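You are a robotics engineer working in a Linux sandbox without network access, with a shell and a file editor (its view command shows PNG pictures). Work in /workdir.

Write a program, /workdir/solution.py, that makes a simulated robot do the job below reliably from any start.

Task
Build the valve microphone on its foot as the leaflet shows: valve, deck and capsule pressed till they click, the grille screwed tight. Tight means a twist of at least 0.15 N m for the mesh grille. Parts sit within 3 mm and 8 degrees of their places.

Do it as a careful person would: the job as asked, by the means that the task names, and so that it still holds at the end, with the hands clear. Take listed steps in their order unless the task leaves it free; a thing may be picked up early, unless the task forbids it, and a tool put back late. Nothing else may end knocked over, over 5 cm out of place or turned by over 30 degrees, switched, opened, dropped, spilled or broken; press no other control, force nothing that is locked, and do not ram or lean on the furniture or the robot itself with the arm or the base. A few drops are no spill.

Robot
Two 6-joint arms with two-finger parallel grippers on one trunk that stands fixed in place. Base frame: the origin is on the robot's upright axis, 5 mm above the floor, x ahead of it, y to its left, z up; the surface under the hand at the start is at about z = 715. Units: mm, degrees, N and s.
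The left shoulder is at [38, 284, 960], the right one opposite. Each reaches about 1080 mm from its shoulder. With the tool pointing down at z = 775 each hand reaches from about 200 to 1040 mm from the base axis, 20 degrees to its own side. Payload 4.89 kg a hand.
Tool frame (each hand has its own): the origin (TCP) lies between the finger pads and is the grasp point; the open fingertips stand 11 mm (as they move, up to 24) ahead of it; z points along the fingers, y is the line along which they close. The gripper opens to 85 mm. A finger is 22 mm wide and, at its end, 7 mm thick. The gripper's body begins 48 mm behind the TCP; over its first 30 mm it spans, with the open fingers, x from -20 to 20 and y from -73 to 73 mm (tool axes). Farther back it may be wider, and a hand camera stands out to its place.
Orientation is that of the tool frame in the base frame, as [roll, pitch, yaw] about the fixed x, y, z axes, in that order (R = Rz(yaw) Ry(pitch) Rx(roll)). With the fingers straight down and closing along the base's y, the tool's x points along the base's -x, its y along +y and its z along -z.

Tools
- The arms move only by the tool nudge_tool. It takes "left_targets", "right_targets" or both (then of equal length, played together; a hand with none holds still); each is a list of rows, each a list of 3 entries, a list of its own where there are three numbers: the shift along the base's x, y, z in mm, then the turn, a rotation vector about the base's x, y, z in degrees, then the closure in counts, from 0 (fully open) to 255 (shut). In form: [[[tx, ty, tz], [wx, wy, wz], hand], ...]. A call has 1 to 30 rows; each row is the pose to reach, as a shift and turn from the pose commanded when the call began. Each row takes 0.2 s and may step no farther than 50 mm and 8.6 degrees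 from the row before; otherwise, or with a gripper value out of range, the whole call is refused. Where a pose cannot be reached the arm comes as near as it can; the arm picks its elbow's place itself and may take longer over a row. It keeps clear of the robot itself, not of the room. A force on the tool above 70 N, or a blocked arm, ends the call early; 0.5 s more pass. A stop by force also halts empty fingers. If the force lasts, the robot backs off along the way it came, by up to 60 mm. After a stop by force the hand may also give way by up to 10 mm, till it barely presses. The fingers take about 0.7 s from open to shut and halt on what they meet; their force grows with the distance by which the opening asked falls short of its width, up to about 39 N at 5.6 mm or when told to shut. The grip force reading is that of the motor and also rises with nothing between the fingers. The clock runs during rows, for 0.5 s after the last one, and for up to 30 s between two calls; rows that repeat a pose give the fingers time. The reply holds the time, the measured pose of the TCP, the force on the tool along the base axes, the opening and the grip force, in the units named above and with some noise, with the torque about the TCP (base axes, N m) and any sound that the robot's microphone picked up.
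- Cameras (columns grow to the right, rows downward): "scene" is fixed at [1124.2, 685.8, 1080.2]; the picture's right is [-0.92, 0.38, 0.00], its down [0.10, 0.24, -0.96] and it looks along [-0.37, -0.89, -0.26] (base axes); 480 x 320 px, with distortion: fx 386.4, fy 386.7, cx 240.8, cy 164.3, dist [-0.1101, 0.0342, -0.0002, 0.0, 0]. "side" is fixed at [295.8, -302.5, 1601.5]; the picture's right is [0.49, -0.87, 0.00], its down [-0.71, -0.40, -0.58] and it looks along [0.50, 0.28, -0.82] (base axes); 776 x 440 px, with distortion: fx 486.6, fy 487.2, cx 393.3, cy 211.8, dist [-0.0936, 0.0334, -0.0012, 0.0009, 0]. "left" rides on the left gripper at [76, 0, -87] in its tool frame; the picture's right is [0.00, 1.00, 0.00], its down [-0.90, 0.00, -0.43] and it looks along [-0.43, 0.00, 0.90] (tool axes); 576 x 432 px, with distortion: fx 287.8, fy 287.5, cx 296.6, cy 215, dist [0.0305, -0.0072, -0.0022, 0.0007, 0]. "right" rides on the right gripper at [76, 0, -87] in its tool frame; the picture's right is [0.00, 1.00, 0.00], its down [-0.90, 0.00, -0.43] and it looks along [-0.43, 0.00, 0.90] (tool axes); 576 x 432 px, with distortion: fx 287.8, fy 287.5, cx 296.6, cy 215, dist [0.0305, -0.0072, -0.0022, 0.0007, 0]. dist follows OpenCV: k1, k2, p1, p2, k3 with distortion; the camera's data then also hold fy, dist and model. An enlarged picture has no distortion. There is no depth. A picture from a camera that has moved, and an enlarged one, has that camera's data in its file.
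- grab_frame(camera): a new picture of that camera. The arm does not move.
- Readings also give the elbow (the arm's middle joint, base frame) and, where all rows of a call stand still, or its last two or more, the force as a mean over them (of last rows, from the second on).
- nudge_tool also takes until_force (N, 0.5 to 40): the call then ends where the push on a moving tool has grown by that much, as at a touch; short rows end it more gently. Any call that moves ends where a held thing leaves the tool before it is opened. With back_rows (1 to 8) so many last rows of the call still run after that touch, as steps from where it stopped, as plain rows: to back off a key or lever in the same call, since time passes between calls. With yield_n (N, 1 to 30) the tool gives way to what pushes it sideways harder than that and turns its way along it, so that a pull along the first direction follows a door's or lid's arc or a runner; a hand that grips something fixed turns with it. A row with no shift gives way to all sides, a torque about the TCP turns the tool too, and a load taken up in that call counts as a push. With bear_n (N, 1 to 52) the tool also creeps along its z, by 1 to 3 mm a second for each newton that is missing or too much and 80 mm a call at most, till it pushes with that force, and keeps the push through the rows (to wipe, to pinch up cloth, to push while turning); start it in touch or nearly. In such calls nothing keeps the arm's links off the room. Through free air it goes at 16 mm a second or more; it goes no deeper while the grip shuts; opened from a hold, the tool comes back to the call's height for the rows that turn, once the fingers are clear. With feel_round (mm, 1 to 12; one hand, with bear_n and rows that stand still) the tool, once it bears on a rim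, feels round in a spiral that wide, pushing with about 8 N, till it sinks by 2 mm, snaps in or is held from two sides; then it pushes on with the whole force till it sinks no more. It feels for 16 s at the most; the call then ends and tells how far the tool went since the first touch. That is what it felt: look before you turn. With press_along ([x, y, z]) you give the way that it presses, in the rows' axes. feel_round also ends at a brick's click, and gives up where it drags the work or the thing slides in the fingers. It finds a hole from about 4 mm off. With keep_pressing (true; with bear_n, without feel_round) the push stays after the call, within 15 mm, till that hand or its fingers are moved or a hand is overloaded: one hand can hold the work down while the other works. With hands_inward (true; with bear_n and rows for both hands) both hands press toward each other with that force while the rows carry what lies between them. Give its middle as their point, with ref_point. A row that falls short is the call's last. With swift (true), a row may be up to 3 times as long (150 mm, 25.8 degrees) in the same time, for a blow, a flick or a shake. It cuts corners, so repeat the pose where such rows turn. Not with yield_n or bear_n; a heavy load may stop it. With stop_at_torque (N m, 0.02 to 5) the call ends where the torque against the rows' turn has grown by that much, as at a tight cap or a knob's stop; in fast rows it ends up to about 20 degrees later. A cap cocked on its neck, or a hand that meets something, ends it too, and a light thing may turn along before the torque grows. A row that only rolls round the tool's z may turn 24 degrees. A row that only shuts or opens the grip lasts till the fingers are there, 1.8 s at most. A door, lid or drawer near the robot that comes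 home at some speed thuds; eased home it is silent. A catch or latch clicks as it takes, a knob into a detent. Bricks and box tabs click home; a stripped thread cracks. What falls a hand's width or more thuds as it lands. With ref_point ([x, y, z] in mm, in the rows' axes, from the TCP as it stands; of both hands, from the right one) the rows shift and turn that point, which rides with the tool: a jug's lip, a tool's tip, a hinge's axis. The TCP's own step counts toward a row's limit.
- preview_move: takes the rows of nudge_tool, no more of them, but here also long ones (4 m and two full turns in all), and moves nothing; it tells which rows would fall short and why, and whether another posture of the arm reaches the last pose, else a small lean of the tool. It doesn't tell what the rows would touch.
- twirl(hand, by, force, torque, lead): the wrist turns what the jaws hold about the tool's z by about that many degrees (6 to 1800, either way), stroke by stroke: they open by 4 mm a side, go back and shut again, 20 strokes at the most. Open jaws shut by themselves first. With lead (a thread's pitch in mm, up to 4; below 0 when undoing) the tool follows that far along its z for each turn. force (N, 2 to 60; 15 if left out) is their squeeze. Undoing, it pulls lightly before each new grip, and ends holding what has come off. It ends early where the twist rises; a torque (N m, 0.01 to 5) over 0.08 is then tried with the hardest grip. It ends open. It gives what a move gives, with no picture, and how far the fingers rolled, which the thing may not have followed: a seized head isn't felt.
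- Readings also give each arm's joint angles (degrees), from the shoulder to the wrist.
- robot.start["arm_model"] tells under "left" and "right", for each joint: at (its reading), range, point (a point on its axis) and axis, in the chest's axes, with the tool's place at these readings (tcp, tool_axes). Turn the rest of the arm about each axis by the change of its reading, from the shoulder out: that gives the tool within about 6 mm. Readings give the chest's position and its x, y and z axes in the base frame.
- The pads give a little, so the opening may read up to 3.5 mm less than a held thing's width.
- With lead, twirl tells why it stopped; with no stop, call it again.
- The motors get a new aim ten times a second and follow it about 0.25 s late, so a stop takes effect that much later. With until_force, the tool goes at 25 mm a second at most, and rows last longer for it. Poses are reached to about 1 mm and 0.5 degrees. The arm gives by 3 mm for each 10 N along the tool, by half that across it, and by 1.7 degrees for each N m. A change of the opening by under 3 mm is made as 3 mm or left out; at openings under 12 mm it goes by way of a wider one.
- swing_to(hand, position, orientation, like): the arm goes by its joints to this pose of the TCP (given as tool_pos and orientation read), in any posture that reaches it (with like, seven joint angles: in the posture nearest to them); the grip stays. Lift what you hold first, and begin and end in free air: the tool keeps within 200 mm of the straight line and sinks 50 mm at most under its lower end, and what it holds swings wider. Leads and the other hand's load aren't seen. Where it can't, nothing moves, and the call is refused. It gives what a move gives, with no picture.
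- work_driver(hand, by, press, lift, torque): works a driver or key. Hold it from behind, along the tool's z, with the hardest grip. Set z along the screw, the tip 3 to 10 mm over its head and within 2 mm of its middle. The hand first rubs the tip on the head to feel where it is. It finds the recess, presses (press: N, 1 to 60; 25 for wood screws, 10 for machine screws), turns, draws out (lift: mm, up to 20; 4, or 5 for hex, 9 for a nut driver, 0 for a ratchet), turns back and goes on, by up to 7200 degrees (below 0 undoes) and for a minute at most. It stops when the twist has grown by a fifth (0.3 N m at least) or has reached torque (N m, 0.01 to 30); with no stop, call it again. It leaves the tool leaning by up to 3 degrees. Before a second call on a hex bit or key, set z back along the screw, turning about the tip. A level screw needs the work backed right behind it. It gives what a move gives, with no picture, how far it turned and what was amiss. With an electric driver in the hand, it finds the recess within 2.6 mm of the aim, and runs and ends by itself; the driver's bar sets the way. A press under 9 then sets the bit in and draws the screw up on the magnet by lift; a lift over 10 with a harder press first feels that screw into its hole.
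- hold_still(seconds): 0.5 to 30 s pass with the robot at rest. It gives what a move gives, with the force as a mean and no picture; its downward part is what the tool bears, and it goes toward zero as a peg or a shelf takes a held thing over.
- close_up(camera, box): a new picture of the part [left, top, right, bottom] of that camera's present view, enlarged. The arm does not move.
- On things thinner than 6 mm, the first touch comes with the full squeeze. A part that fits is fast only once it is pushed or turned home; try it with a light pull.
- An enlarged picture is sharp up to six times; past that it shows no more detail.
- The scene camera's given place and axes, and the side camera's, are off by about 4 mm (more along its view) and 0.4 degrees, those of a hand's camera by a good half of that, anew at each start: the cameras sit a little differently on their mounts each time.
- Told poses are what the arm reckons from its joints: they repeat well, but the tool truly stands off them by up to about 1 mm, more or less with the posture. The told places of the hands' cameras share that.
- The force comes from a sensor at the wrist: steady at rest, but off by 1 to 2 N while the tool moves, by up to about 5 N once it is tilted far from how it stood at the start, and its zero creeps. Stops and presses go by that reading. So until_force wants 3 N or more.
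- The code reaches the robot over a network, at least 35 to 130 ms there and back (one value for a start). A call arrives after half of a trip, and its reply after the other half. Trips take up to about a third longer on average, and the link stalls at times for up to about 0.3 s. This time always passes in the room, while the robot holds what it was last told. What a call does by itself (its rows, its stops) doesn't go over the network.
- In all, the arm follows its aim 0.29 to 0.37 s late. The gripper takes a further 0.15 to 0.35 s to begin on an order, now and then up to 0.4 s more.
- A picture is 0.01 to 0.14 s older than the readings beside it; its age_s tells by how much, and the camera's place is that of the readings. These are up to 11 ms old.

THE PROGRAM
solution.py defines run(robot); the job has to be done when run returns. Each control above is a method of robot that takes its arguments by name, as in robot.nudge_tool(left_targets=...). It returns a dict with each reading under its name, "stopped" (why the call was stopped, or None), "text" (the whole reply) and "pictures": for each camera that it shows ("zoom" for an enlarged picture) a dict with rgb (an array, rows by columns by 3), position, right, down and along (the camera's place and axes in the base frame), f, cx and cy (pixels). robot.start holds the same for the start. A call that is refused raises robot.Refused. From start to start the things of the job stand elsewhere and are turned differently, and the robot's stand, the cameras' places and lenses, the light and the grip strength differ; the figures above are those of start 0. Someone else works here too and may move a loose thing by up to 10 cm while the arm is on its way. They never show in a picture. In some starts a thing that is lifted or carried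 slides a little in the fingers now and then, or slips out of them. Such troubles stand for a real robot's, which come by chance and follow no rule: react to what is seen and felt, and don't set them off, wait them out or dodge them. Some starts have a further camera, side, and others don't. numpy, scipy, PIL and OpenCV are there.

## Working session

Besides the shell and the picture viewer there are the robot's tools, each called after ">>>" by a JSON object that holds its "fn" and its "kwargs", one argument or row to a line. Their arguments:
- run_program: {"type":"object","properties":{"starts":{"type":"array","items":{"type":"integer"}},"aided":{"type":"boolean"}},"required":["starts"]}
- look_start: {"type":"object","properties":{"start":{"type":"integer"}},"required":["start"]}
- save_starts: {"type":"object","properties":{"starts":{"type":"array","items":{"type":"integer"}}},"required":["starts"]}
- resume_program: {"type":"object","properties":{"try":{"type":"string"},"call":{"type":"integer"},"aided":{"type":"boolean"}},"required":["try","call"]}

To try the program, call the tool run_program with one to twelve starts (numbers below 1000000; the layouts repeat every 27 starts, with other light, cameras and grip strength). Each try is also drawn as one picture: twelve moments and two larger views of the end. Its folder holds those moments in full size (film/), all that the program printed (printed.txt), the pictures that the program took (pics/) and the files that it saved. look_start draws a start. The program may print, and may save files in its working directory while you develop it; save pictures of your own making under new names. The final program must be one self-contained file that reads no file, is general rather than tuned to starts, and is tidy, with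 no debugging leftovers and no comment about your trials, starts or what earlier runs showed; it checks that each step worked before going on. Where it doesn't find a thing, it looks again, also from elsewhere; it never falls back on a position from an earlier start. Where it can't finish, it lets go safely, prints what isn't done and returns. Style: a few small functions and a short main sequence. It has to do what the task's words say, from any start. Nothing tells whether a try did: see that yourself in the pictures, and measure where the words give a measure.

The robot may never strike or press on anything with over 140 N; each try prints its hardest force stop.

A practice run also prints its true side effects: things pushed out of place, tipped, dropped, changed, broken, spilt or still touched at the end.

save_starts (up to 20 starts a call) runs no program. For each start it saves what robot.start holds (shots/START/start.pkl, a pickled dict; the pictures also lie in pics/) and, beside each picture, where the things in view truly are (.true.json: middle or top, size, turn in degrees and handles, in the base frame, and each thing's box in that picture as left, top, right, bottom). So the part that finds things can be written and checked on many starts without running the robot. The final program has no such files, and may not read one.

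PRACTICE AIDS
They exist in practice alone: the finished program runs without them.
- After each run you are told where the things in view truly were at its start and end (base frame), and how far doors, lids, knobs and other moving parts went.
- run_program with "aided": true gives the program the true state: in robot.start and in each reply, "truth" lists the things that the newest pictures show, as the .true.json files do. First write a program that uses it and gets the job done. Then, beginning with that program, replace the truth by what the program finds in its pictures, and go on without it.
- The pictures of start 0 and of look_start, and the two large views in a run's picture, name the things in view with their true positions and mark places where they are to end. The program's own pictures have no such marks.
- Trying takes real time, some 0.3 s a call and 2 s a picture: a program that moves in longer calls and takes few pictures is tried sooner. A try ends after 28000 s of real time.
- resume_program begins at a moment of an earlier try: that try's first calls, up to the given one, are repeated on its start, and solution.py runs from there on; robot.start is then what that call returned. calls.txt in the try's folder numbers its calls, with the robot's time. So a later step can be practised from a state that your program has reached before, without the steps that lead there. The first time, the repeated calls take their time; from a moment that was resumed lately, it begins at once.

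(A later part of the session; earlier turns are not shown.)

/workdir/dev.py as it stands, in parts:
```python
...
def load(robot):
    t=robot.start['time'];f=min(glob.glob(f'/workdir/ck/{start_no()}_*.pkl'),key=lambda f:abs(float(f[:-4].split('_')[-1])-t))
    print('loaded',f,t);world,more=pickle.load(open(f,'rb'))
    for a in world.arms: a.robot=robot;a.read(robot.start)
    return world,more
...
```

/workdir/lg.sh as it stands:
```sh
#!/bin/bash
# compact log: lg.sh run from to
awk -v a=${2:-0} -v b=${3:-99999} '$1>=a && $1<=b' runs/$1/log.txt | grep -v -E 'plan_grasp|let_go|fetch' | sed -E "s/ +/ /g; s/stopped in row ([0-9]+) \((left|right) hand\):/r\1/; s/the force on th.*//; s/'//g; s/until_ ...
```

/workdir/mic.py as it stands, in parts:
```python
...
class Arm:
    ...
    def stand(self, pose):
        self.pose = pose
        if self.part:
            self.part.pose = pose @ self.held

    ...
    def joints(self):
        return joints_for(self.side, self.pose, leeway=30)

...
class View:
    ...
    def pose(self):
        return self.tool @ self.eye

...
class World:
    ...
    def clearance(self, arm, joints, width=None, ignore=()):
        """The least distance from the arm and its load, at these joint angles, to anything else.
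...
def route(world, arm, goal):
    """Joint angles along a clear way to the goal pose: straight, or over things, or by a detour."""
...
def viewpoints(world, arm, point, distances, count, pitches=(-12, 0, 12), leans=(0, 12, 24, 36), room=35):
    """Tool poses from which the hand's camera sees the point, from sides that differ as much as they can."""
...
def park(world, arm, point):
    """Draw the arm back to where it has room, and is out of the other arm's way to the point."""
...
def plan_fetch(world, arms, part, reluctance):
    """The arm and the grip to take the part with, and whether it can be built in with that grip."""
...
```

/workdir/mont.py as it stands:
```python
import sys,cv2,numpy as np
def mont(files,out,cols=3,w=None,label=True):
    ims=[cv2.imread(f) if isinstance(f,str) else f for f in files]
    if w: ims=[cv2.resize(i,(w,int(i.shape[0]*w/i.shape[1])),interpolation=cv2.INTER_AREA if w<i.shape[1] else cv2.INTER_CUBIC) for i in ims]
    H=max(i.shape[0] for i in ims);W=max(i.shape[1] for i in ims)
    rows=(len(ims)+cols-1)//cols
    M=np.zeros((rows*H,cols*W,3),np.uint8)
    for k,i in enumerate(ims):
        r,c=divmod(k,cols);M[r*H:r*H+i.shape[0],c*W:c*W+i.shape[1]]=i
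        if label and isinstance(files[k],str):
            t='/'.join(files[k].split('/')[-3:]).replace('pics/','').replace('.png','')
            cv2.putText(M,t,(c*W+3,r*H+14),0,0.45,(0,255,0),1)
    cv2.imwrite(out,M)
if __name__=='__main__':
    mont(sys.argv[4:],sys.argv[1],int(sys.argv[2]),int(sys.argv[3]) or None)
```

>>> {"fn": "run_program", "kwargs": {
  "starts": [2,6,7,8]
}}

```text
start 2: the program ran to its end; ended at 906 s after 525 calls; force stops 0; side effects: none; picture: runs/038_start2/film.png
truly, at the start (base frame, mm): transformer can middle [950.0, 403.0, 727.0], turned 88.0 degrees; round circuit card middle [825.0, 444.0, 731.0], turned 58.0 degrees; trim ring middle [659.0, 118.0, 733.0], turned 88.0 degrees; body tube middle [797.0, -22.0, 757.0], turned -81.0 degrees; foam windscreen middle [869.0, 133.0, 754.0], turned -94.0 degrees; miniature valve middle [773.0, 329.0, 750.0], turned -94.0 degrees; capsule deck middle [636.0, 278.0, 725.0], turned -41.0 degrees; microphone capsule middle [954.0, 306.0, 726.0], turned -149.0 degrees; mesh grille middle [713.0, -22.0, 741.0], turned -88.0 degrees; microphone foot middle [767.0, 225.0, 792.0], turned -94.0 degrees; capsule holder middle [876.0, 323.0, 734.0], turned -94.0 degrees; microphone job board middle [792.0, 223.0, 723.0], turned -94.0 degrees
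truly, at the end (base frame, mm): transformer can middle [768.0, 224.0, 787.0], turned -103.0 degrees; round circuit card middle [768.0, 224.0, 804.0], turned 86.0 degrees; trim ring middle [768.0, 224.0, 775.0], turned 169.0 degrees; body tube middle [768.0, 224.0, 819.0], turned -86.0 degrees; foam windscreen middle [768.0, 224.0, 897.0], turned -70.0 degrees; miniature valve middle [768.0, 224.0, 822.0], turned -85.0 degrees; capsule deck middle [768.0, 224.0, 858.0], turned -94.0 degrees; microphone capsule middle [768.0, 224.0, 869.0], turned -153.0 degrees; mesh grille middle [768.0, 224.0, 883.0], turned 104.0 degrees
Mishap: the can did not go home
Mishap: the foam is not on the foot
built 9 t 906.4 real 1098 gril@384 foam@470

start 6: the program ran to its end; ended at 362 s after 262 calls; force stops 0; side effects: none; picture: runs/038_start6/film.png
truly, at the start (base frame, mm): transformer can middle [966.0, -173.0, 752.0], turned -83.0 degrees; round circuit card middle [962.0, -222.0, 749.0], turned -167.0 degrees; trim ring middle [498.0, -75.0, 734.0], turned -8.0 degrees; body tube middle [620.0, -146.0, 782.0], turned 153.0 degrees; foam windscreen middle [672.0, -38.0, 767.0], turned 104.0 degrees; miniature valve middle [910.0, -92.0, 764.0], turned 177.0 degrees; capsule deck middle [890.0, 43.0, 738.0], turned -170.0 degrees; microphone capsule middle [832.0, -189.0, 751.0], turned 1.0 degrees; mesh grille middle [550.0, -33.0, 753.0], turned 86.0 degrees; coiled lead middle [390.0, -450.0, 1139.0], turned -93.0 degrees; yellow duster middle [471.0, -245.0, 747.0], its own corners [[377.0, -241.0, 730.0], [483.0, -232.0, 730.0], [563.0, -318.0, 730.0], [386.0, -306.0, 730.0]], 30% lying open; microphone foot middle [802.0, -85.0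, 807.0], turned 177.0 degrees; microphone job board middle [801.0, -109.0, 736.0], turned 177.0 degrees
truly, at the end (base frame, mm): transformer can middle [966.0, -173.0, 752.0], turned -83.0 degrees; round circuit card middle [962.0, -222.0, 749.0], turned -167.0 degrees; trim ring middle [498.0, -75.0, 734.0], turned -8.0 degrees; body tube middle [620.0, -146.0, 782.0], turned 153.0 degrees; foam windscreen middle [672.0, -38.0, 767.0], turned 104.0 degrees; miniature valve middle [910.0, -92.0, 764.0], turned 177.0 degrees; capsule deck middle [890.0, 43.0, 738.0], turned -170.0 degrees; microphone capsule middle [832.0, -189.0, 751.0], turned 1.0 degrees; mesh grille middle [550.0, -33.0, 753.0], turned 86.0 degrees; coiled lead middle [390.0, -450.0, 1139.0], turned -93.0 degrees; microphone foot middle [802.0, -85.0, 807.0], turned 177.0 degrees; microphone job board middle [801.0, -109.0, 736.0], turned 177.0 degrees; capsule holder middle [905.0, -185.0, 747.0], turned 177.0 degrees; microphone leaflet middle [846.0, -454.0, 862.0], turned 176.0 degrees; yellow duster middle [471.0, -245.0, 747.0], its own corners [[377.0, -241.0, 730.0], [483.0, -232.0, 730.0], [563.0, -318.0, 730.0], [386.0, -306.0, 730.0]], 30% lying open
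Mishap: the can is not where it was
Mishap: the can is not where it was
Mishap: the can is not where it was
Mishap: the can is not where it was
EXC RuntimeError('too many mishaps')
built 0 t 361.5 real 466 can@127

start 7: the program ran to its end; ended at 820 s after 488 calls; force stops 0; side effects: none; picture: runs/038_start7/film.png
truly, at the start (base frame, mm): transformer can middle [757.0, 416.0, 731.0], turned -156.0 degrees; round circuit card middle [937.0, 546.0, 727.0], turned -47.0 degrees; trim ring middle [639.0, 235.0, 734.0], turned 94.0 degrees; body tube middle [766.0, 122.0, 774.0], turned 159.0 degrees; foam windscreen middle [856.0, 158.0, 758.0], turned -132.0 degrees; miniature valve middle [901.0, 371.0, 755.0], turned -132.0 degrees; capsule deck middle [1038.0, 304.0, 741.0], turned 82.0 degrees; microphone capsule middle [950.0, 129.0, 729.0], turned -111.0 degrees; mesh grille middle [654.0, 98.0, 745.0], turned 176.0 degrees; yellow duster middle [753.0, -67.0, 737.0], its own corners [[692.0, -138.0, 720.0], [750.0, -50.0, 720.0], [867.0, -40.0, 720.0], [748.0, -171.0, 720.0]], 30% lying open; coiled lead middle [864.0, -258.0, 1130.0], turned -42.0 degrees
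truly, at the end (base frame, mm): transformer can middle [831.0, 293.0, 794.0], turned -98.0 degrees; round circuit card middle [831.0, 293.0, 812.0], turned -132.0 degrees; trim ring middle [831.0, 293.0, 782.0], turned -1.0 degrees; body tube middle [831.0, 294.0, 829.0], turned 168.0 degrees; foam windscreen middle [831.0, 293.0, 913.0], turned -132.0 degrees; miniature valve middle [831.0, 293.0, 831.0], turned -36.0 degrees; capsule deck middle [831.0, 294.0, 871.0], turned 47.0 degrees; microphone capsule middle [831.0, 294.0, 883.0], turned -111.0 degrees; mesh grille middle [831.0, 294.0, 898.0], turned -37.0 degrees
Mishap: the tube slipped out of the fingers
built 9 t 820.4 real 906 gril@401 foam@458

start 8: the program ran to its end; ended at 803 s after 543 calls; force stops 0; side effects: none; picture: runs/038_start8/film.png
truly, at the start (base frame, mm): transformer can middle [865.0, -214.0, 725.0], turned -35.0 degrees; round circuit card middle [914.0, 26.0, 733.0], turned -69.0 degrees; trim ring middle [521.0, -26.0, 719.0], turned -4.0 degrees; body tube middle [565.0, -302.0, 736.0], turned 140.0 degrees; foam windscreen middle [669.0, -200.0, 751.0], turned -168.0 degrees; miniature valve middle [807.0, 16.0, 748.0], turned -131.0 degrees; capsule deck middle [968.0, -19.0, 735.0], turned 9.0 degrees; microphone capsule middle [866.0, 144.0, 723.0], turned 89.0 degrees; mesh grille middle [454.0, -116.0, 738.0], turned 112.0 degrees; coiled lead middle [776.0, -618.0, 1124.0], turned -41.0 degrees; yellow duster middle [663.0, -429.0, 732.0], its own corners [[602.0, -501.0, 715.0], [660.0, -411.0, 715.0], [776.0, -400.0, 715.0], [659.0, -533.0, 715.0]], 30% lying open; microphone foot middle [735.0, -67.0, 789.0], turned -131.0 degrees
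truly, at the end (base frame, mm): transformer can middle [736.0, -68.0, 784.0], turned 44.0 degrees; round circuit card middle [736.0, -68.0, 800.0], turned -131.0 degrees; trim ring middle [735.0, -67.0, 772.0], turned -10.0 degrees; body tube middle [735.0, -67.0, 816.0], turned 154.0 degrees; foam windscreen middle [669.0, -200.0, 751.0], turned -168.0 degrees; miniature valve middle [736.0, -68.0, 817.0], turned -110.0 degrees; capsule deck middle [736.0, -67.0, 855.0], turned 49.0 degrees; microphone capsule middle [736.0, -67.0, 865.0], turned 93.0 degrees; mesh grille middle [533.0, -18.0, 737.0], turned 99.0 degrees; microphone foot middle [736.0, -67.0, 789.0], turned -131.0 degrees
Mishap: the can has been moved
Mishap: the grille does not sit in the fingers as it should
Mishap: the grille is not where it was
Mishap: the grille is not where it was
Mishap: the grille is not where it was
EXC RuntimeError('too many mishaps')
built 7 t 802.4 real 886 tube@363 gril@390
```

```bash
cd /workdir && W=130 ./lg.sh 038_start2 150 185 | tail -14; echo; W=130 ./lg.sh 038_start2 484 530 | tail -9; echo; W=130 ./lg.sh 038_start6 127 165; echo;  W=130 ./lg.sh 038_start8 390 450
```

```text
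 167 258.1 fit#30 check_foot foot 1 0.89 [-0.57 -0.28 -0.01] [0. -0.01 1.06] sw 0.03
 169 261.0 > l {uf: 4} [766.2,216.3,814.7] F [-1.8,-0.5,1.0] M [-0.01,-0.15,-0.09] w 19.6 r6 
 169 261.0 = 1.00
 171 263.6 check_seat left can
 172 263.6 fit#31 check_seat can 1 0.93 [0.17 -0.21 1.99] [0.5 -0.21 0.] sw -1.33
 172 263.6 = 2.69
 172 263.6 press left can
 176 275.8 > l {bear_n: 7} [767.5,225.2,847.4] F [0.7,-0.3,0.7] M [0.04,0.11,0.0] w 0.0 
 179 280.2 check_seat left can
 180 280.2 fit#32 check_seat can 1 0.75 [-0.22 1.65 0.08] [-0.24 0.06 -0.] sw -1.13
 180 280.2 = 2.77
 180 280.2 empty_hands
 184 285.5 ===== can
 184 285.5 press left can

 489 870.2 = 1.00
 491 872.9 check_seat left foam
 492 872.9 fit#179 check_seat foam 1 0.29 [-0.79 -0.46 4.05] [0.76 -0.36 0.] sw 0.09
 492 872.9 !! Lost the foam is not on the foot
 492 872.9 empty_hands
 496 877.2 find_parts
 522 896.7 = 1.00
 522 896.7 ===== foam
 522 896.7 empty_hands

 127 172.7 CHECKPOINT can real 236
 127 172.7 ===== can
 128 176.9 examine right can
 129 177.8 fit#2 examine can 0 0.00 [0. 0. 0.] [0. 0. 0.] sw 0.00
 129 177.8 fit#2 examine can 0 0.00 [0. 0. 0.] [0. 0. 0.] sw 0.00
 129 177.8 fit#2 examine can 0 0.00 [0. 0. 0.] [0. 0. 0.] sw 0.00
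 129 177.8 !! Lost the can is not where it was
 129 177.8 empty_hands
 131 188.1 find_parts
 157 208.3 = 1.00
 157 208.3 ===== can
 158 215.7 examine right can
 159 216.6 fit#2 examine can 0 0.00 [0. 0. 0.] [0. 0. 0.] sw 0.00
 159 216.6 fit#2 examine can 0 0.00 [0. 0. 0.] [0. 0. 0.] sw 0.00
 159 216.6 fit#2 examine can 0 0.00 [0. 0. 0.] [0. 0. 0.] sw 0.00
 159 216.6 !! Lost the can is not where it was
 159 216.6 empty_hands
 161 227.1 seek_foot left

 390 602.3 CHECKPOINT grille real 698
 390 602.3 ===== grille
 390 602.3 examine left grille
 395 615.3 fit#144 examine grille 2 0.57 [-0.5 0.65 1.33] [0.18 -0.39 -0.] sw -0.13
 395 615.3 fit#146 examine grille 2 0.44 [-0.46 -0.07 -1.44] [-0. -0.11 0.] sw 0.02
 395 615.3 fit#148 examine grille 2 0.54 [0.02 -0.07 0.08] [-0. -0. 0.] sw -0.06
 395 615.3 pick left grille grip(tilt 137 cost 26)
 398 625.5 fit#149 pick grille 1 0.53 [-0.31 -0.05 0.22] [0. 0. -0.] sw -0.22
 398 625.5 fit#151 pick grille 3 0.52 [-0.11 -0.03 0.06] [0. 0. 0.] sw 0.06
 403 634.8 fit#152 check_hold grille 1 0.35 [-0.03 0.26 -0.06] [-0. -0.24 0.] sw 0.16
 403 634.8 fit#153 check_hold grille 1 0.36 [-0.47 0.28 -0.38] [-0.08 -1.48 -0.] sw 0.07
 403 634.8 !! Lost the grille does not sit in the fingers as it should
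 403 634.8 empty_hands
 404 637.5 set_down left
 407 645.0 > l {uf: 3} [515.8,-27.0,743.4] F [0.3,-1.4,-2.2] M [0.15,-0.33,0.12] w 43.9 r8 
 411 650.0 find_parts
 435 661.2 = 1.00
 435 661.2 ===== grille
 435 661.2 examine left grille
 440 678.0 fit#155 examine grille 2 0.44 [-0.64 -0.33 0.19] [-0.28 0.5 0.] sw 0.24
 440 678.0 fit#157 examine grille 2 0.27 [2.18 -0.17 1.9] [0.15 3.42 0.] sw -2.77
 440 678.0 fit#159 examine grille 2 0.44 [-0.02 0. -0.01] [-0.05 0.01 -0.] sw 0.28
 440 678.0 !! Lost the grille is not where it was
 440 678.0 empty_hands
 442 680.1 seek_foot left
```

View /workdir/runs/038_start7/film.png

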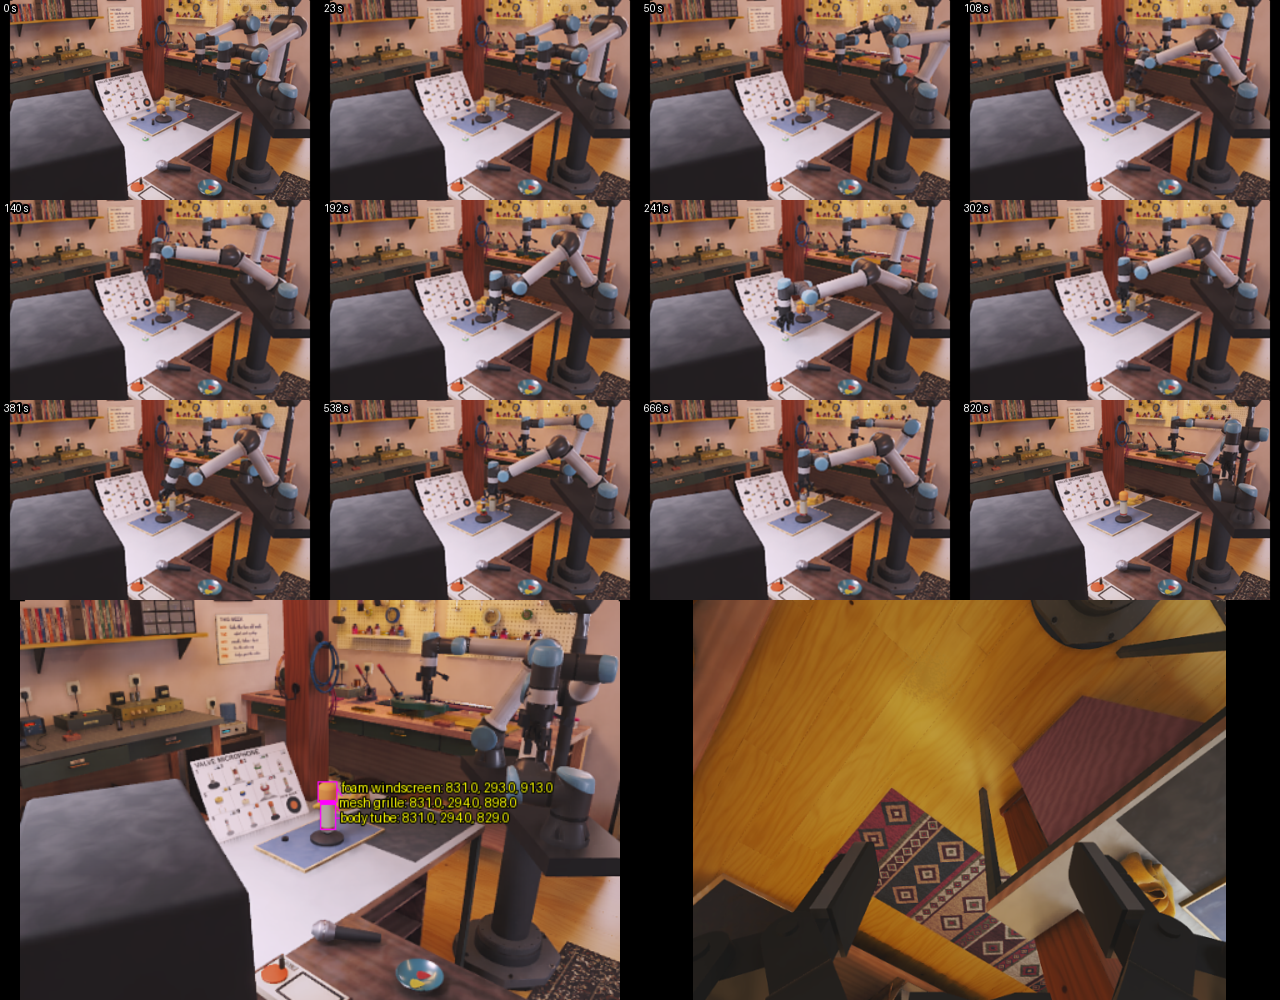

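```bash
cd /workdir && python3 mont.py v/a.png 3 576 runs/038_start8/dbg/{148,152,158,159}_* runs/038_start2/dbg/{031,179}_*; ls ck | tr '\n' ' '; python3 - <<'E'
from dev import *
w,_=pickle.load(open('ck/6_172.7.pkl','rb'));a=w.arms[1];p=w.parts['can']
print(a.pose[:3,3],a.joints,w.clearance(a,a.joints[None]),w.arms[0].pose[:3,3])
def travel(w,a,g): route(w,a,g);a.stand(g)
mic.travel=travel
park(w,w.arms[0],p.middle);print(w.arms[0].pose[:3,3])
for d,room in (((200,260),20),((330,400),12),((200,260),8),((200,260),0)):
    V=viewpoints(w,a,p.middle,d,999,room=room);print(len(V))
print(plan_fetch(w,[a],p,25)[1].cost)
E
```

```text
2_169.6.pkl 2_304.8.pkl 2_351.3.pkl 2_390.5.pkl 2_470.1.pkl 2_528.2.pkl 2_584.2.pkl 2_637.5.pkl 2_840.2.pkl 6_172.7.pkl 7_168.4.pkl 7_215.9.pkl 7_267.1.pkl 7_330.7.pkl 7_397.7.pkl 7_466.1.pkl 7_518.0.pkl 7_625.0.pkl 7_762.5.pkl 8_151.1.pkl 8_248.7.pkl 8_299.5.pkl 8_367.1.pkl 8_442.8.pkl 8_503.4.pkl 8_554.4.pkl 8_602.3.pkl [ 219.3 -486.9 1120.8] [-73.23 -55.21 121.14  66.2   89.82 -73.03] [101.44] [ 533.45 -121.78 1019.08]
[ 380.  300. 1100.]
10
44
19
27
22.06275248006101
```

View /workdir/v/a.png

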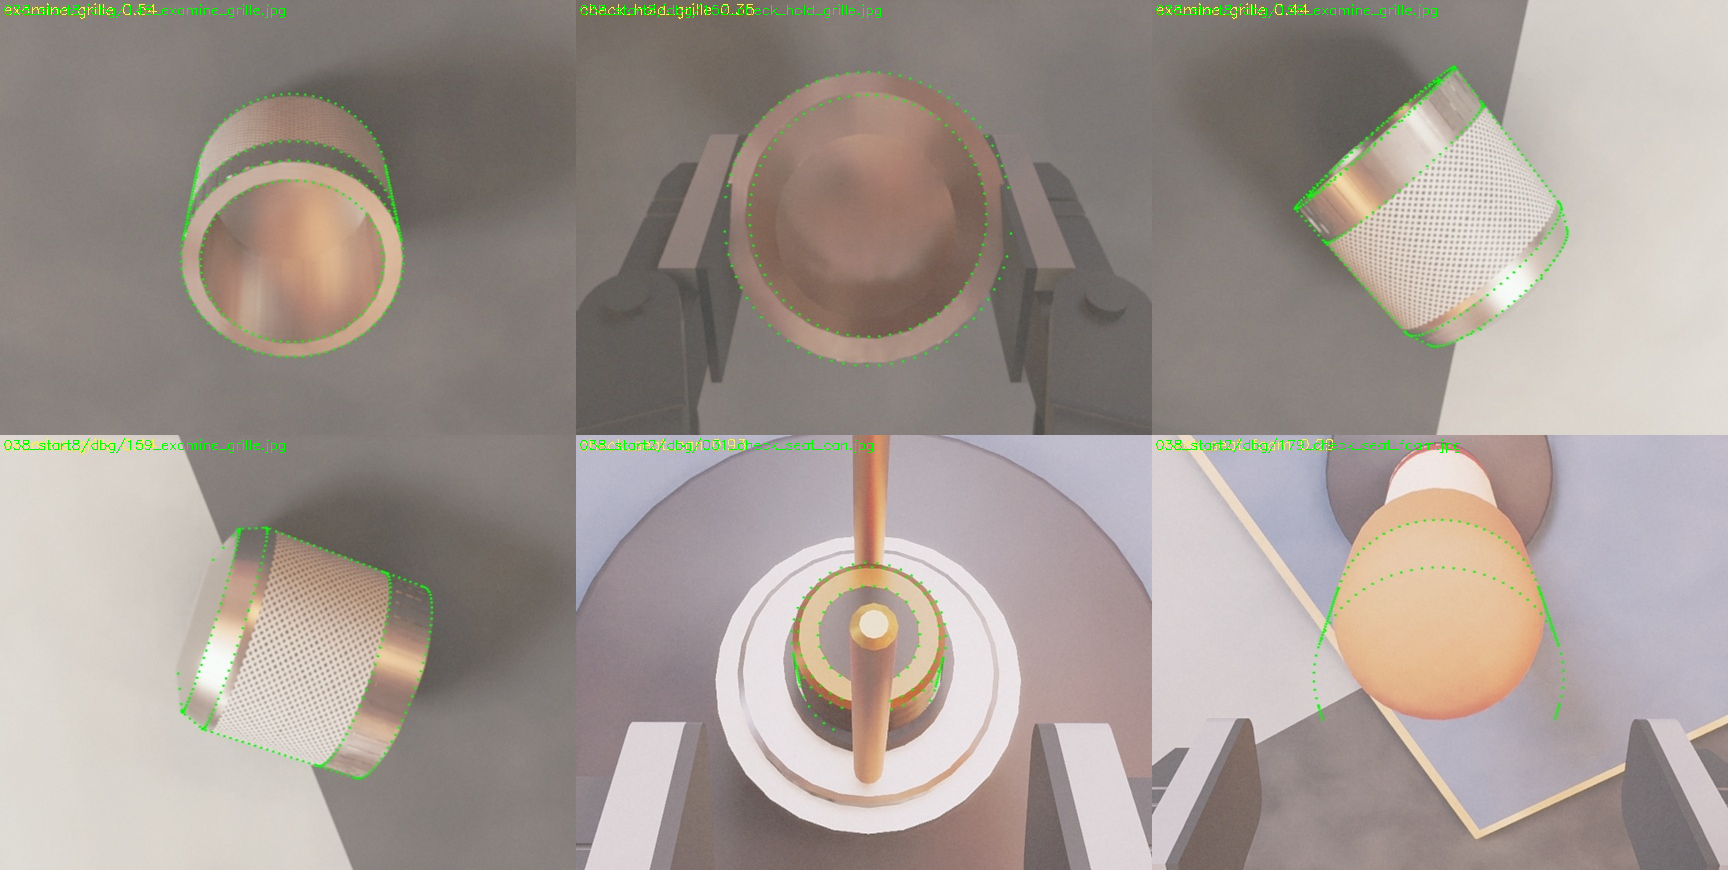

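```bash
cd /workdir && for r in 038_start2 038_start7 038_start8 029_start5; do grep -E "pick [a-z]+ 3 " runs/$r/log.txt | awk '{printf "%s %s %s | ", substr($5,1,4),$7,$NF}'; echo; done; for r in 038_start2 038_start7 038_start8; do echo $r; W=125 ./lg.sh $r | grep -E "=====|feel_round|heard|!!|pick (left|right)" | cut -d' ' -f1,3- | sed -E 's/ M \[.*//; s/pick (left|right) //; s/=====.*//' | grep -v -E '^[0-9]+ $' | tr '\n' ';'; echo; done
```

```text
can 0.79 -1.54 | can 0.82 -1.36 | card 0.83 -0.03 | valv 0.88 0.03 | deck 0.88 0.19 | caps 0.69 0.06 | ring 0.89 0.27 | tube 0.80 0.02 | gril 0.64 0.38 | foam 0.88 0.17 | 
can 0.75 0.20 | card 0.83 0.24 | valv 0.65 0.37 | deck 0.79 0.04 | caps 0.69 0.17 | ring 0.80 0.42 | tube 0.69 0.42 | tube 0.85 0.22 | gril 0.63 -0.09 | foam 0.82 0.30 | 
can 0.85 -0.62 | card 0.73 -0.34 | valv 0.68 -0.03 | deck 0.76 -0.46 | caps 0.63 -0.71 | ring 0.65 -0.22 | tube 0.82 0.38 | gril 0.52 0.06 | 
can 0.85 -0.02 | card 0.91 -0.10 | valv 0.79 -0.31 | deck 0.92 0.09 | caps 0.87 -0.12 | ring 0.93 0.01 | tube 0.96 -0.15 | gril 0.53 -0.35 | gril 0.38 3.37 | 
038_start2
 169.6 ; 182.5 can grip(tilt 119 cost 42); 231.9 can grip(tilt -42 cost 24); 285.5 ; 304.8 ; 318.3 card grip(tilt 0 cost 6); 351.3 ; 362.9 valve grip(tilt 0 cost 5); 386.7 > heard: snap l {uf: 17} [767.6,225.2,843.0] F [1.1,-0.4,0.4]; 390.5 ; 408.6 deck grip(tilt 0 cost 7); 464.9 > heard: snap l {bear_n: 36} [767.0,225.1,891.2] F [-7.1,1.3,36.6]; 470.1 ; 479.6 capsule grip(tilt 0 cost 8); 523.0 > heard: snap l {bear_n: 36} [767.4,224.7,902.3] F [-0.9,-1.6,35.6]; 528.2 ; 545.5 ring grip(tilt -42 cost 19); 584.2 ; 601.7 tube grip(tilt 0 cost 8); 637.5 ; 649.3 grille grip(tilt 0 cost 5); 688.8 > heard: pop l {bear_n: 3,stop_at_torque: 0.08} [767.1,225.6,898.0] F [-0.3,-1.1,3.8]; 690.0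 > heard: snap l {} [767.2,225.9,897.1] F [0.3,-1.6,1.0]; 704.6 > heard: pop l {bear_n: 3,stop_at_torque: 0.08} [766.9,225.1,898.5] F [0.2,1.6,3.6]; 705.8 > heard: snap l {} [767.0,225.4,897.5] F [0.4,-1.2,0.7]; 723.8 > heard: pop l {bear_n: 3,stop_at_torque: 0.08} [767.4,225.0,898.3] F [-0.1,-0.7,2.6]; 725.0 > heard: snap l {} [767.7,225.2,897.1] F [0.1,-0.8,0.6]; 740.6 > heard: pop l {bear_n: 3,stop_at_torque: 0.08} [767.5,225.5,899.2] F [0.1,-1.5,3.5]; 840.2 ; 850.7 foam grip(tilt 0 cost 7); 872.9 !! Lost the foam is not on the foot; 896.7 ;
038_start7
 168.4 ; 182.6 can grip(tilt 0 cost 12); 215.9 ; 229.0 card grip(tilt 0 cost 6); 267.1 ; 277.1 valve grip(tilt 0 cost 6); 324.9 > heard: snap l {bear_n: 28} [831.5,293.3,876.8] F [-0.1,0.1,24.4]; 330.7 ; 342.5 deck grip(tilt 22 cost 13); 392.4 > heard: snap l {bear_n: 12} [830.3,293.8,903.7] F [-1.7,-0.1,11.7]; 397.7 ; 413.1 capsule grip(tilt 8 cost 11); 460.4 > heard: snap l {bear_n: 44} [830.6,293.9,915.8] F [-0.5,1.0,44.9]; 466.1 ; 480.0 ring grip(tilt 42 cost 19); 518.0 ; 528.4 tube grip(tilt 0 cost 7); 543.6 !! Lost the tube slipped out of the fingers; 570.8 ; 587.4 tube grip(tilt 0 cost 7); 625.0 ; 641.8 grille grip(tilt 0 cost 5); 667.9 > heard: pop l {uf: 4} [830.9,293.9,911.6] F [-0.6,0.1,0.4]; 669.2 > heard: snap l {} [830.9,293.9,911.7] F [-0.4,0.4,-0.1]; 708.2 > heard: pop l {bear_n: 3,stop_at_torque: 0.08} [831.6,294.2,910.7] F [0.9,-1.8,2.8]; 709.9 > heard: snap l {} [831.5,294.2,910.7] F [0.0,0.6,0.7]; 725.4 > heard: pop l {bear_n: 3,stop_at_torque: 0.08} [831.7,294.0,909.7] F [-0.5,-0.1,3.4]; 726.9 > heard: snap l {} [831.5,294.1,909.4] F [-0.3,0.2,0.1]; 762.5 ; 781.5 foam grip(tilt 0 cost 7);
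038_start8
 151.1 ; 162.0 can grip(tilt 30 cost 17); 166.8 !! Lost the can has been moved; 193.9 ; 215.0 can grip(tilt 30 cost 15); 248.7 ; 264.8 card grip(tilt 15 cost 10); 299.5 ; 312.0 valve grip(tilt 0 cost 6); 360.9 > heard: snap l {bear_n: 28} [735.6,-65.8,860.6] F [-0.2,0.4,28.0]; 367.1 ; 378.6 deck grip(tilt 30 cost 14); 437.1 > heard: snap l {bear_n: 36} [735.3,-67.6,886.1] F [-4.2,2.4,35.3]; 442.8 ; 458.5 capsule grip(tilt 0 cost 7); 495.7 > heard: snap l {uf: 4} [734.8,-66.9,898.1] F [-0.5,-0.3,0.1]; 503.4 ; 516.5 ring grip(tilt -137 cost 24); 554.4 ; 564.7 tube grip(tilt 45 cost 26); 602.3 ; 615.3 grille grip(tilt 137 cost 26); 634.8 !! Lost the grille does not sit in the fingers as it should; 661.2 ; 678.0 !! Lost the grille is not where it was; 736.0 ; 752.3 !! Lost the grille is not where it was; 768.9 ; 785.8 !! Lost the grille is not where it was;
```

```bash
cd /workdir && ls runs/038_start2; W=135 ./lg.sh 038_start2 403 470 | cut -d' ' -f1,3- | sed 's/stop_at_torque/sat/; s/the torque grew.*//'
```

```text
calls.txt
dbg
film
film.png
log.txt
pics
printed.txt
solution.py
 668.1 fit#162 check_hold grille 1 0.76 [0.62 -0.1 0.17] [0.06 -0.24 0.] sw -0.31
 668.1 fit#163 check_hold grille 1 0.76 [1.01 -0.1 -0.34] [0.09 -0.24 0.] sw 0.21
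 668.1 fit#164 check_foot foot 1 0.71 [0.1 -0.15 -0.03] [0. 0. 0.05] sw -0.76
 670.7 > l {uf: 4} [767.0,224.3,898.9] F [0.5,-0.9,1.4] M [0.16,0.09,0.01] w 44.1 r5 
 670.7 = 1.00
 673.3 check_seat left grille
 673.3 fit#165 check_seat grille 1 0.72 [0.26 0.28 -0.84] [-0.04 -0.18 0.] sw 0.34
 673.3 = 2.29
 673.3 screw left grille
 688.8 > heard: pop l {bear_n: 3,sat: 0.08} [767.1,225.6,898.0] F [-0.3,-1.1,3.8] M [0.19,0.09,0.01] w 45.2 
 690.0 > heard: snap l {} [767.2,225.9,897.1] F [0.3,-1.6,1.0] M [0.25,0.04,0.01] w 56.8 
 704.6 > heard: pop l {bear_n: 3,sat: 0.08} [766.9,225.1,898.5] F [0.2,1.6,3.6] M [0.23,0.06,0.02] w 44.5 
 705.8 > heard: snap l {} [767.0,225.4,897.5] F [0.4,-1.2,0.7] M [0.18,0.06,0.01] w 56.8 
 723.8 > heard: pop l {bear_n: 3,sat: 0.08} [767.4,225.0,898.3] F [-0.1,-0.7,2.6] M [0.13,0.07,0.02] w 45.2 
 725.0 > heard: snap l {} [767.7,225.2,897.1] F [0.1,-0.8,0.6] M [0.13,0.01,0.02] w 56.8 
 740.6 > heard: pop l {bear_n: 3,sat: 0.08} [767.5,225.5,899.2] F [0.1,-1.5,3.5] M [0.07,0.02,0.03] w 44.1 
 757.3 > l {bear_n: 3,sat: 0.08} [767.2,224.7,898.0] F [0.4,-0.7,3.3] M [0.1,0.09,0.02] w 45.2 
 770.9 > l {bear_n: 3,sat: 0.08} [767.4,224.9,899.0] F [0.5,-0.9,1.3] M [0.07,-0.01,-0.1] w 44.5 r16 
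 779.1 > l {bear_n: 9} [767.4,225.4,897.9] F [-2.3,-0.3,10.4] M [0.12,0.08,0.12] w 44.8 
 780.3 > l {bear_n: 9} [767.5,225.4,897.9] F [-2.2,-0.3,8.5] M [0.08,0.04,0.15] w 44.8 
 781.5 > l {bear_n: 9} [767.5,225.4,897.9] F [-2.0,1.8,8.3] M [0.11,0.05,0.18] w 44.8 
 782.7 > l {bear_n: 9} [767.6,225.3,897.9] F [-2.7,2.2,8.1] M [0.08,0.01,0.18] w 44.8 
 783.9 > l {bear_n: 9} [767.6,225.3,897.9] F [-2.5,1.5,8.2] M [0.13,0.01,0.18] w 44.8 
 785.1 > l {bear_n: 9} [767.4,225.3,897.9] F [-2.8,1.6,10.7] M [0.09,0.06,1.08] w 44.8 
 788.4 check_seat left grille
 788.4 fit#166 check_seat grille 1 0.76 [0.28 0.06 -3.34] [-0.01 0.09 -0.] sw 0.34
 788.4 = 1.05
 788.4 press left grille
 795.5 > l {uf: 4} [767.0,224.9,931.0] F [-0.1,-0.4,1.1] M [0.06,0.02,0.02] w 0.0 r14 the force on t
 798.1 > l {bear_n: 12} [768.3,224.2,930.9] F [-1.8,1.8,11.9] M [0.27,0.14,0.02] w 0.0 
 800.8 > l {bear_n: 20} [768.4,224.2,930.8] F [-2.3,-0.2,20.6] M [0.19,0.11,0.03] w 0.0 
 803.4 > l {bear_n: 28} [768.4,224.3,930.7] F [-3.1,-0.2,26.5] M [0.31,0.14,0.11] w 0.0 
 806.0 > l {bear_n: 36} [768.4,224.3,930.7] F [-3.7,0.0,35.7] M [0.33,0.15,0.1] w 0.0 
 808.6 > l {bear_n: 44} [768.4,224.4,930.6] F [-3.5,0.4,43.0] M [0.33,0.13,0.05] w 0.0 
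 811.2 > l {bear_n: 52} [767.8,224.4,930.5] F [-2.5,0.6,52.7] M [0.31,0.13,0.04] w 0.0 
 813.8 > l {bear_n: 52} [768.2,224.2,930.5] F [-1.9,0.7,52.2] M [0.25,0.09,0.02] w 0.0 
 816.4 > l {bear_n: 52} [768.3,224.1,930.5] F [-2.0,0.7,52.0] M [0.25,0.11,0.02] w 0.0 
 819.0 > l {bear_n: 52} [768.5,224.1,930.5] F [-1.5,0.8,51.9] M [0.2,0.09,0.0] w 0.0 
 821.7 > l {bear_n: 52} [768.1,224.3,930.6] F [-1.3,-1.0,52.0] M [0.13,0.04,0.03] w 0.0 
 824.3 > l {bear_n: 52} [766.9,224.7,930.5] F [0.7,-1.6,52.3] M [0.08,-0.05,0.04] w 0.0 
 826.9 > l {bear_n: 52} [767.4,224.3,930.6] F [0.1,0.7,52.4] M [0.13,-0.01,0.02] w 0.0 
 829.5 > l {bear_n: 52} [768.5,223.9,930.5] F [-3.2,0.5,51.8] M [0.21,0.07,0.01] w 0.0 
 832.1 > l {bear_n: 52} [768.4,224.4,930.6] F [-1.8,-4.4,51.4] M [0.21,0.12,0.03] w 0.0 
 834.7 > l {bear_n: 52} [766.6,224.6,930.4] F [2.5,-3.8,51.8] M [-0.02,-0.13,0.03] w 0.0 
 839.0 check_seat left grille
 839.0 fit#167 check_seat grille 1 0.75 [0.22 -0.25 0.08] [0.06 0.08 -0.] sw 0.38
 839.0 = 0.98
 840.2 CHECKPOINT foam real 1023
 840.2 ===== foam
 840.2 examine left foam
```

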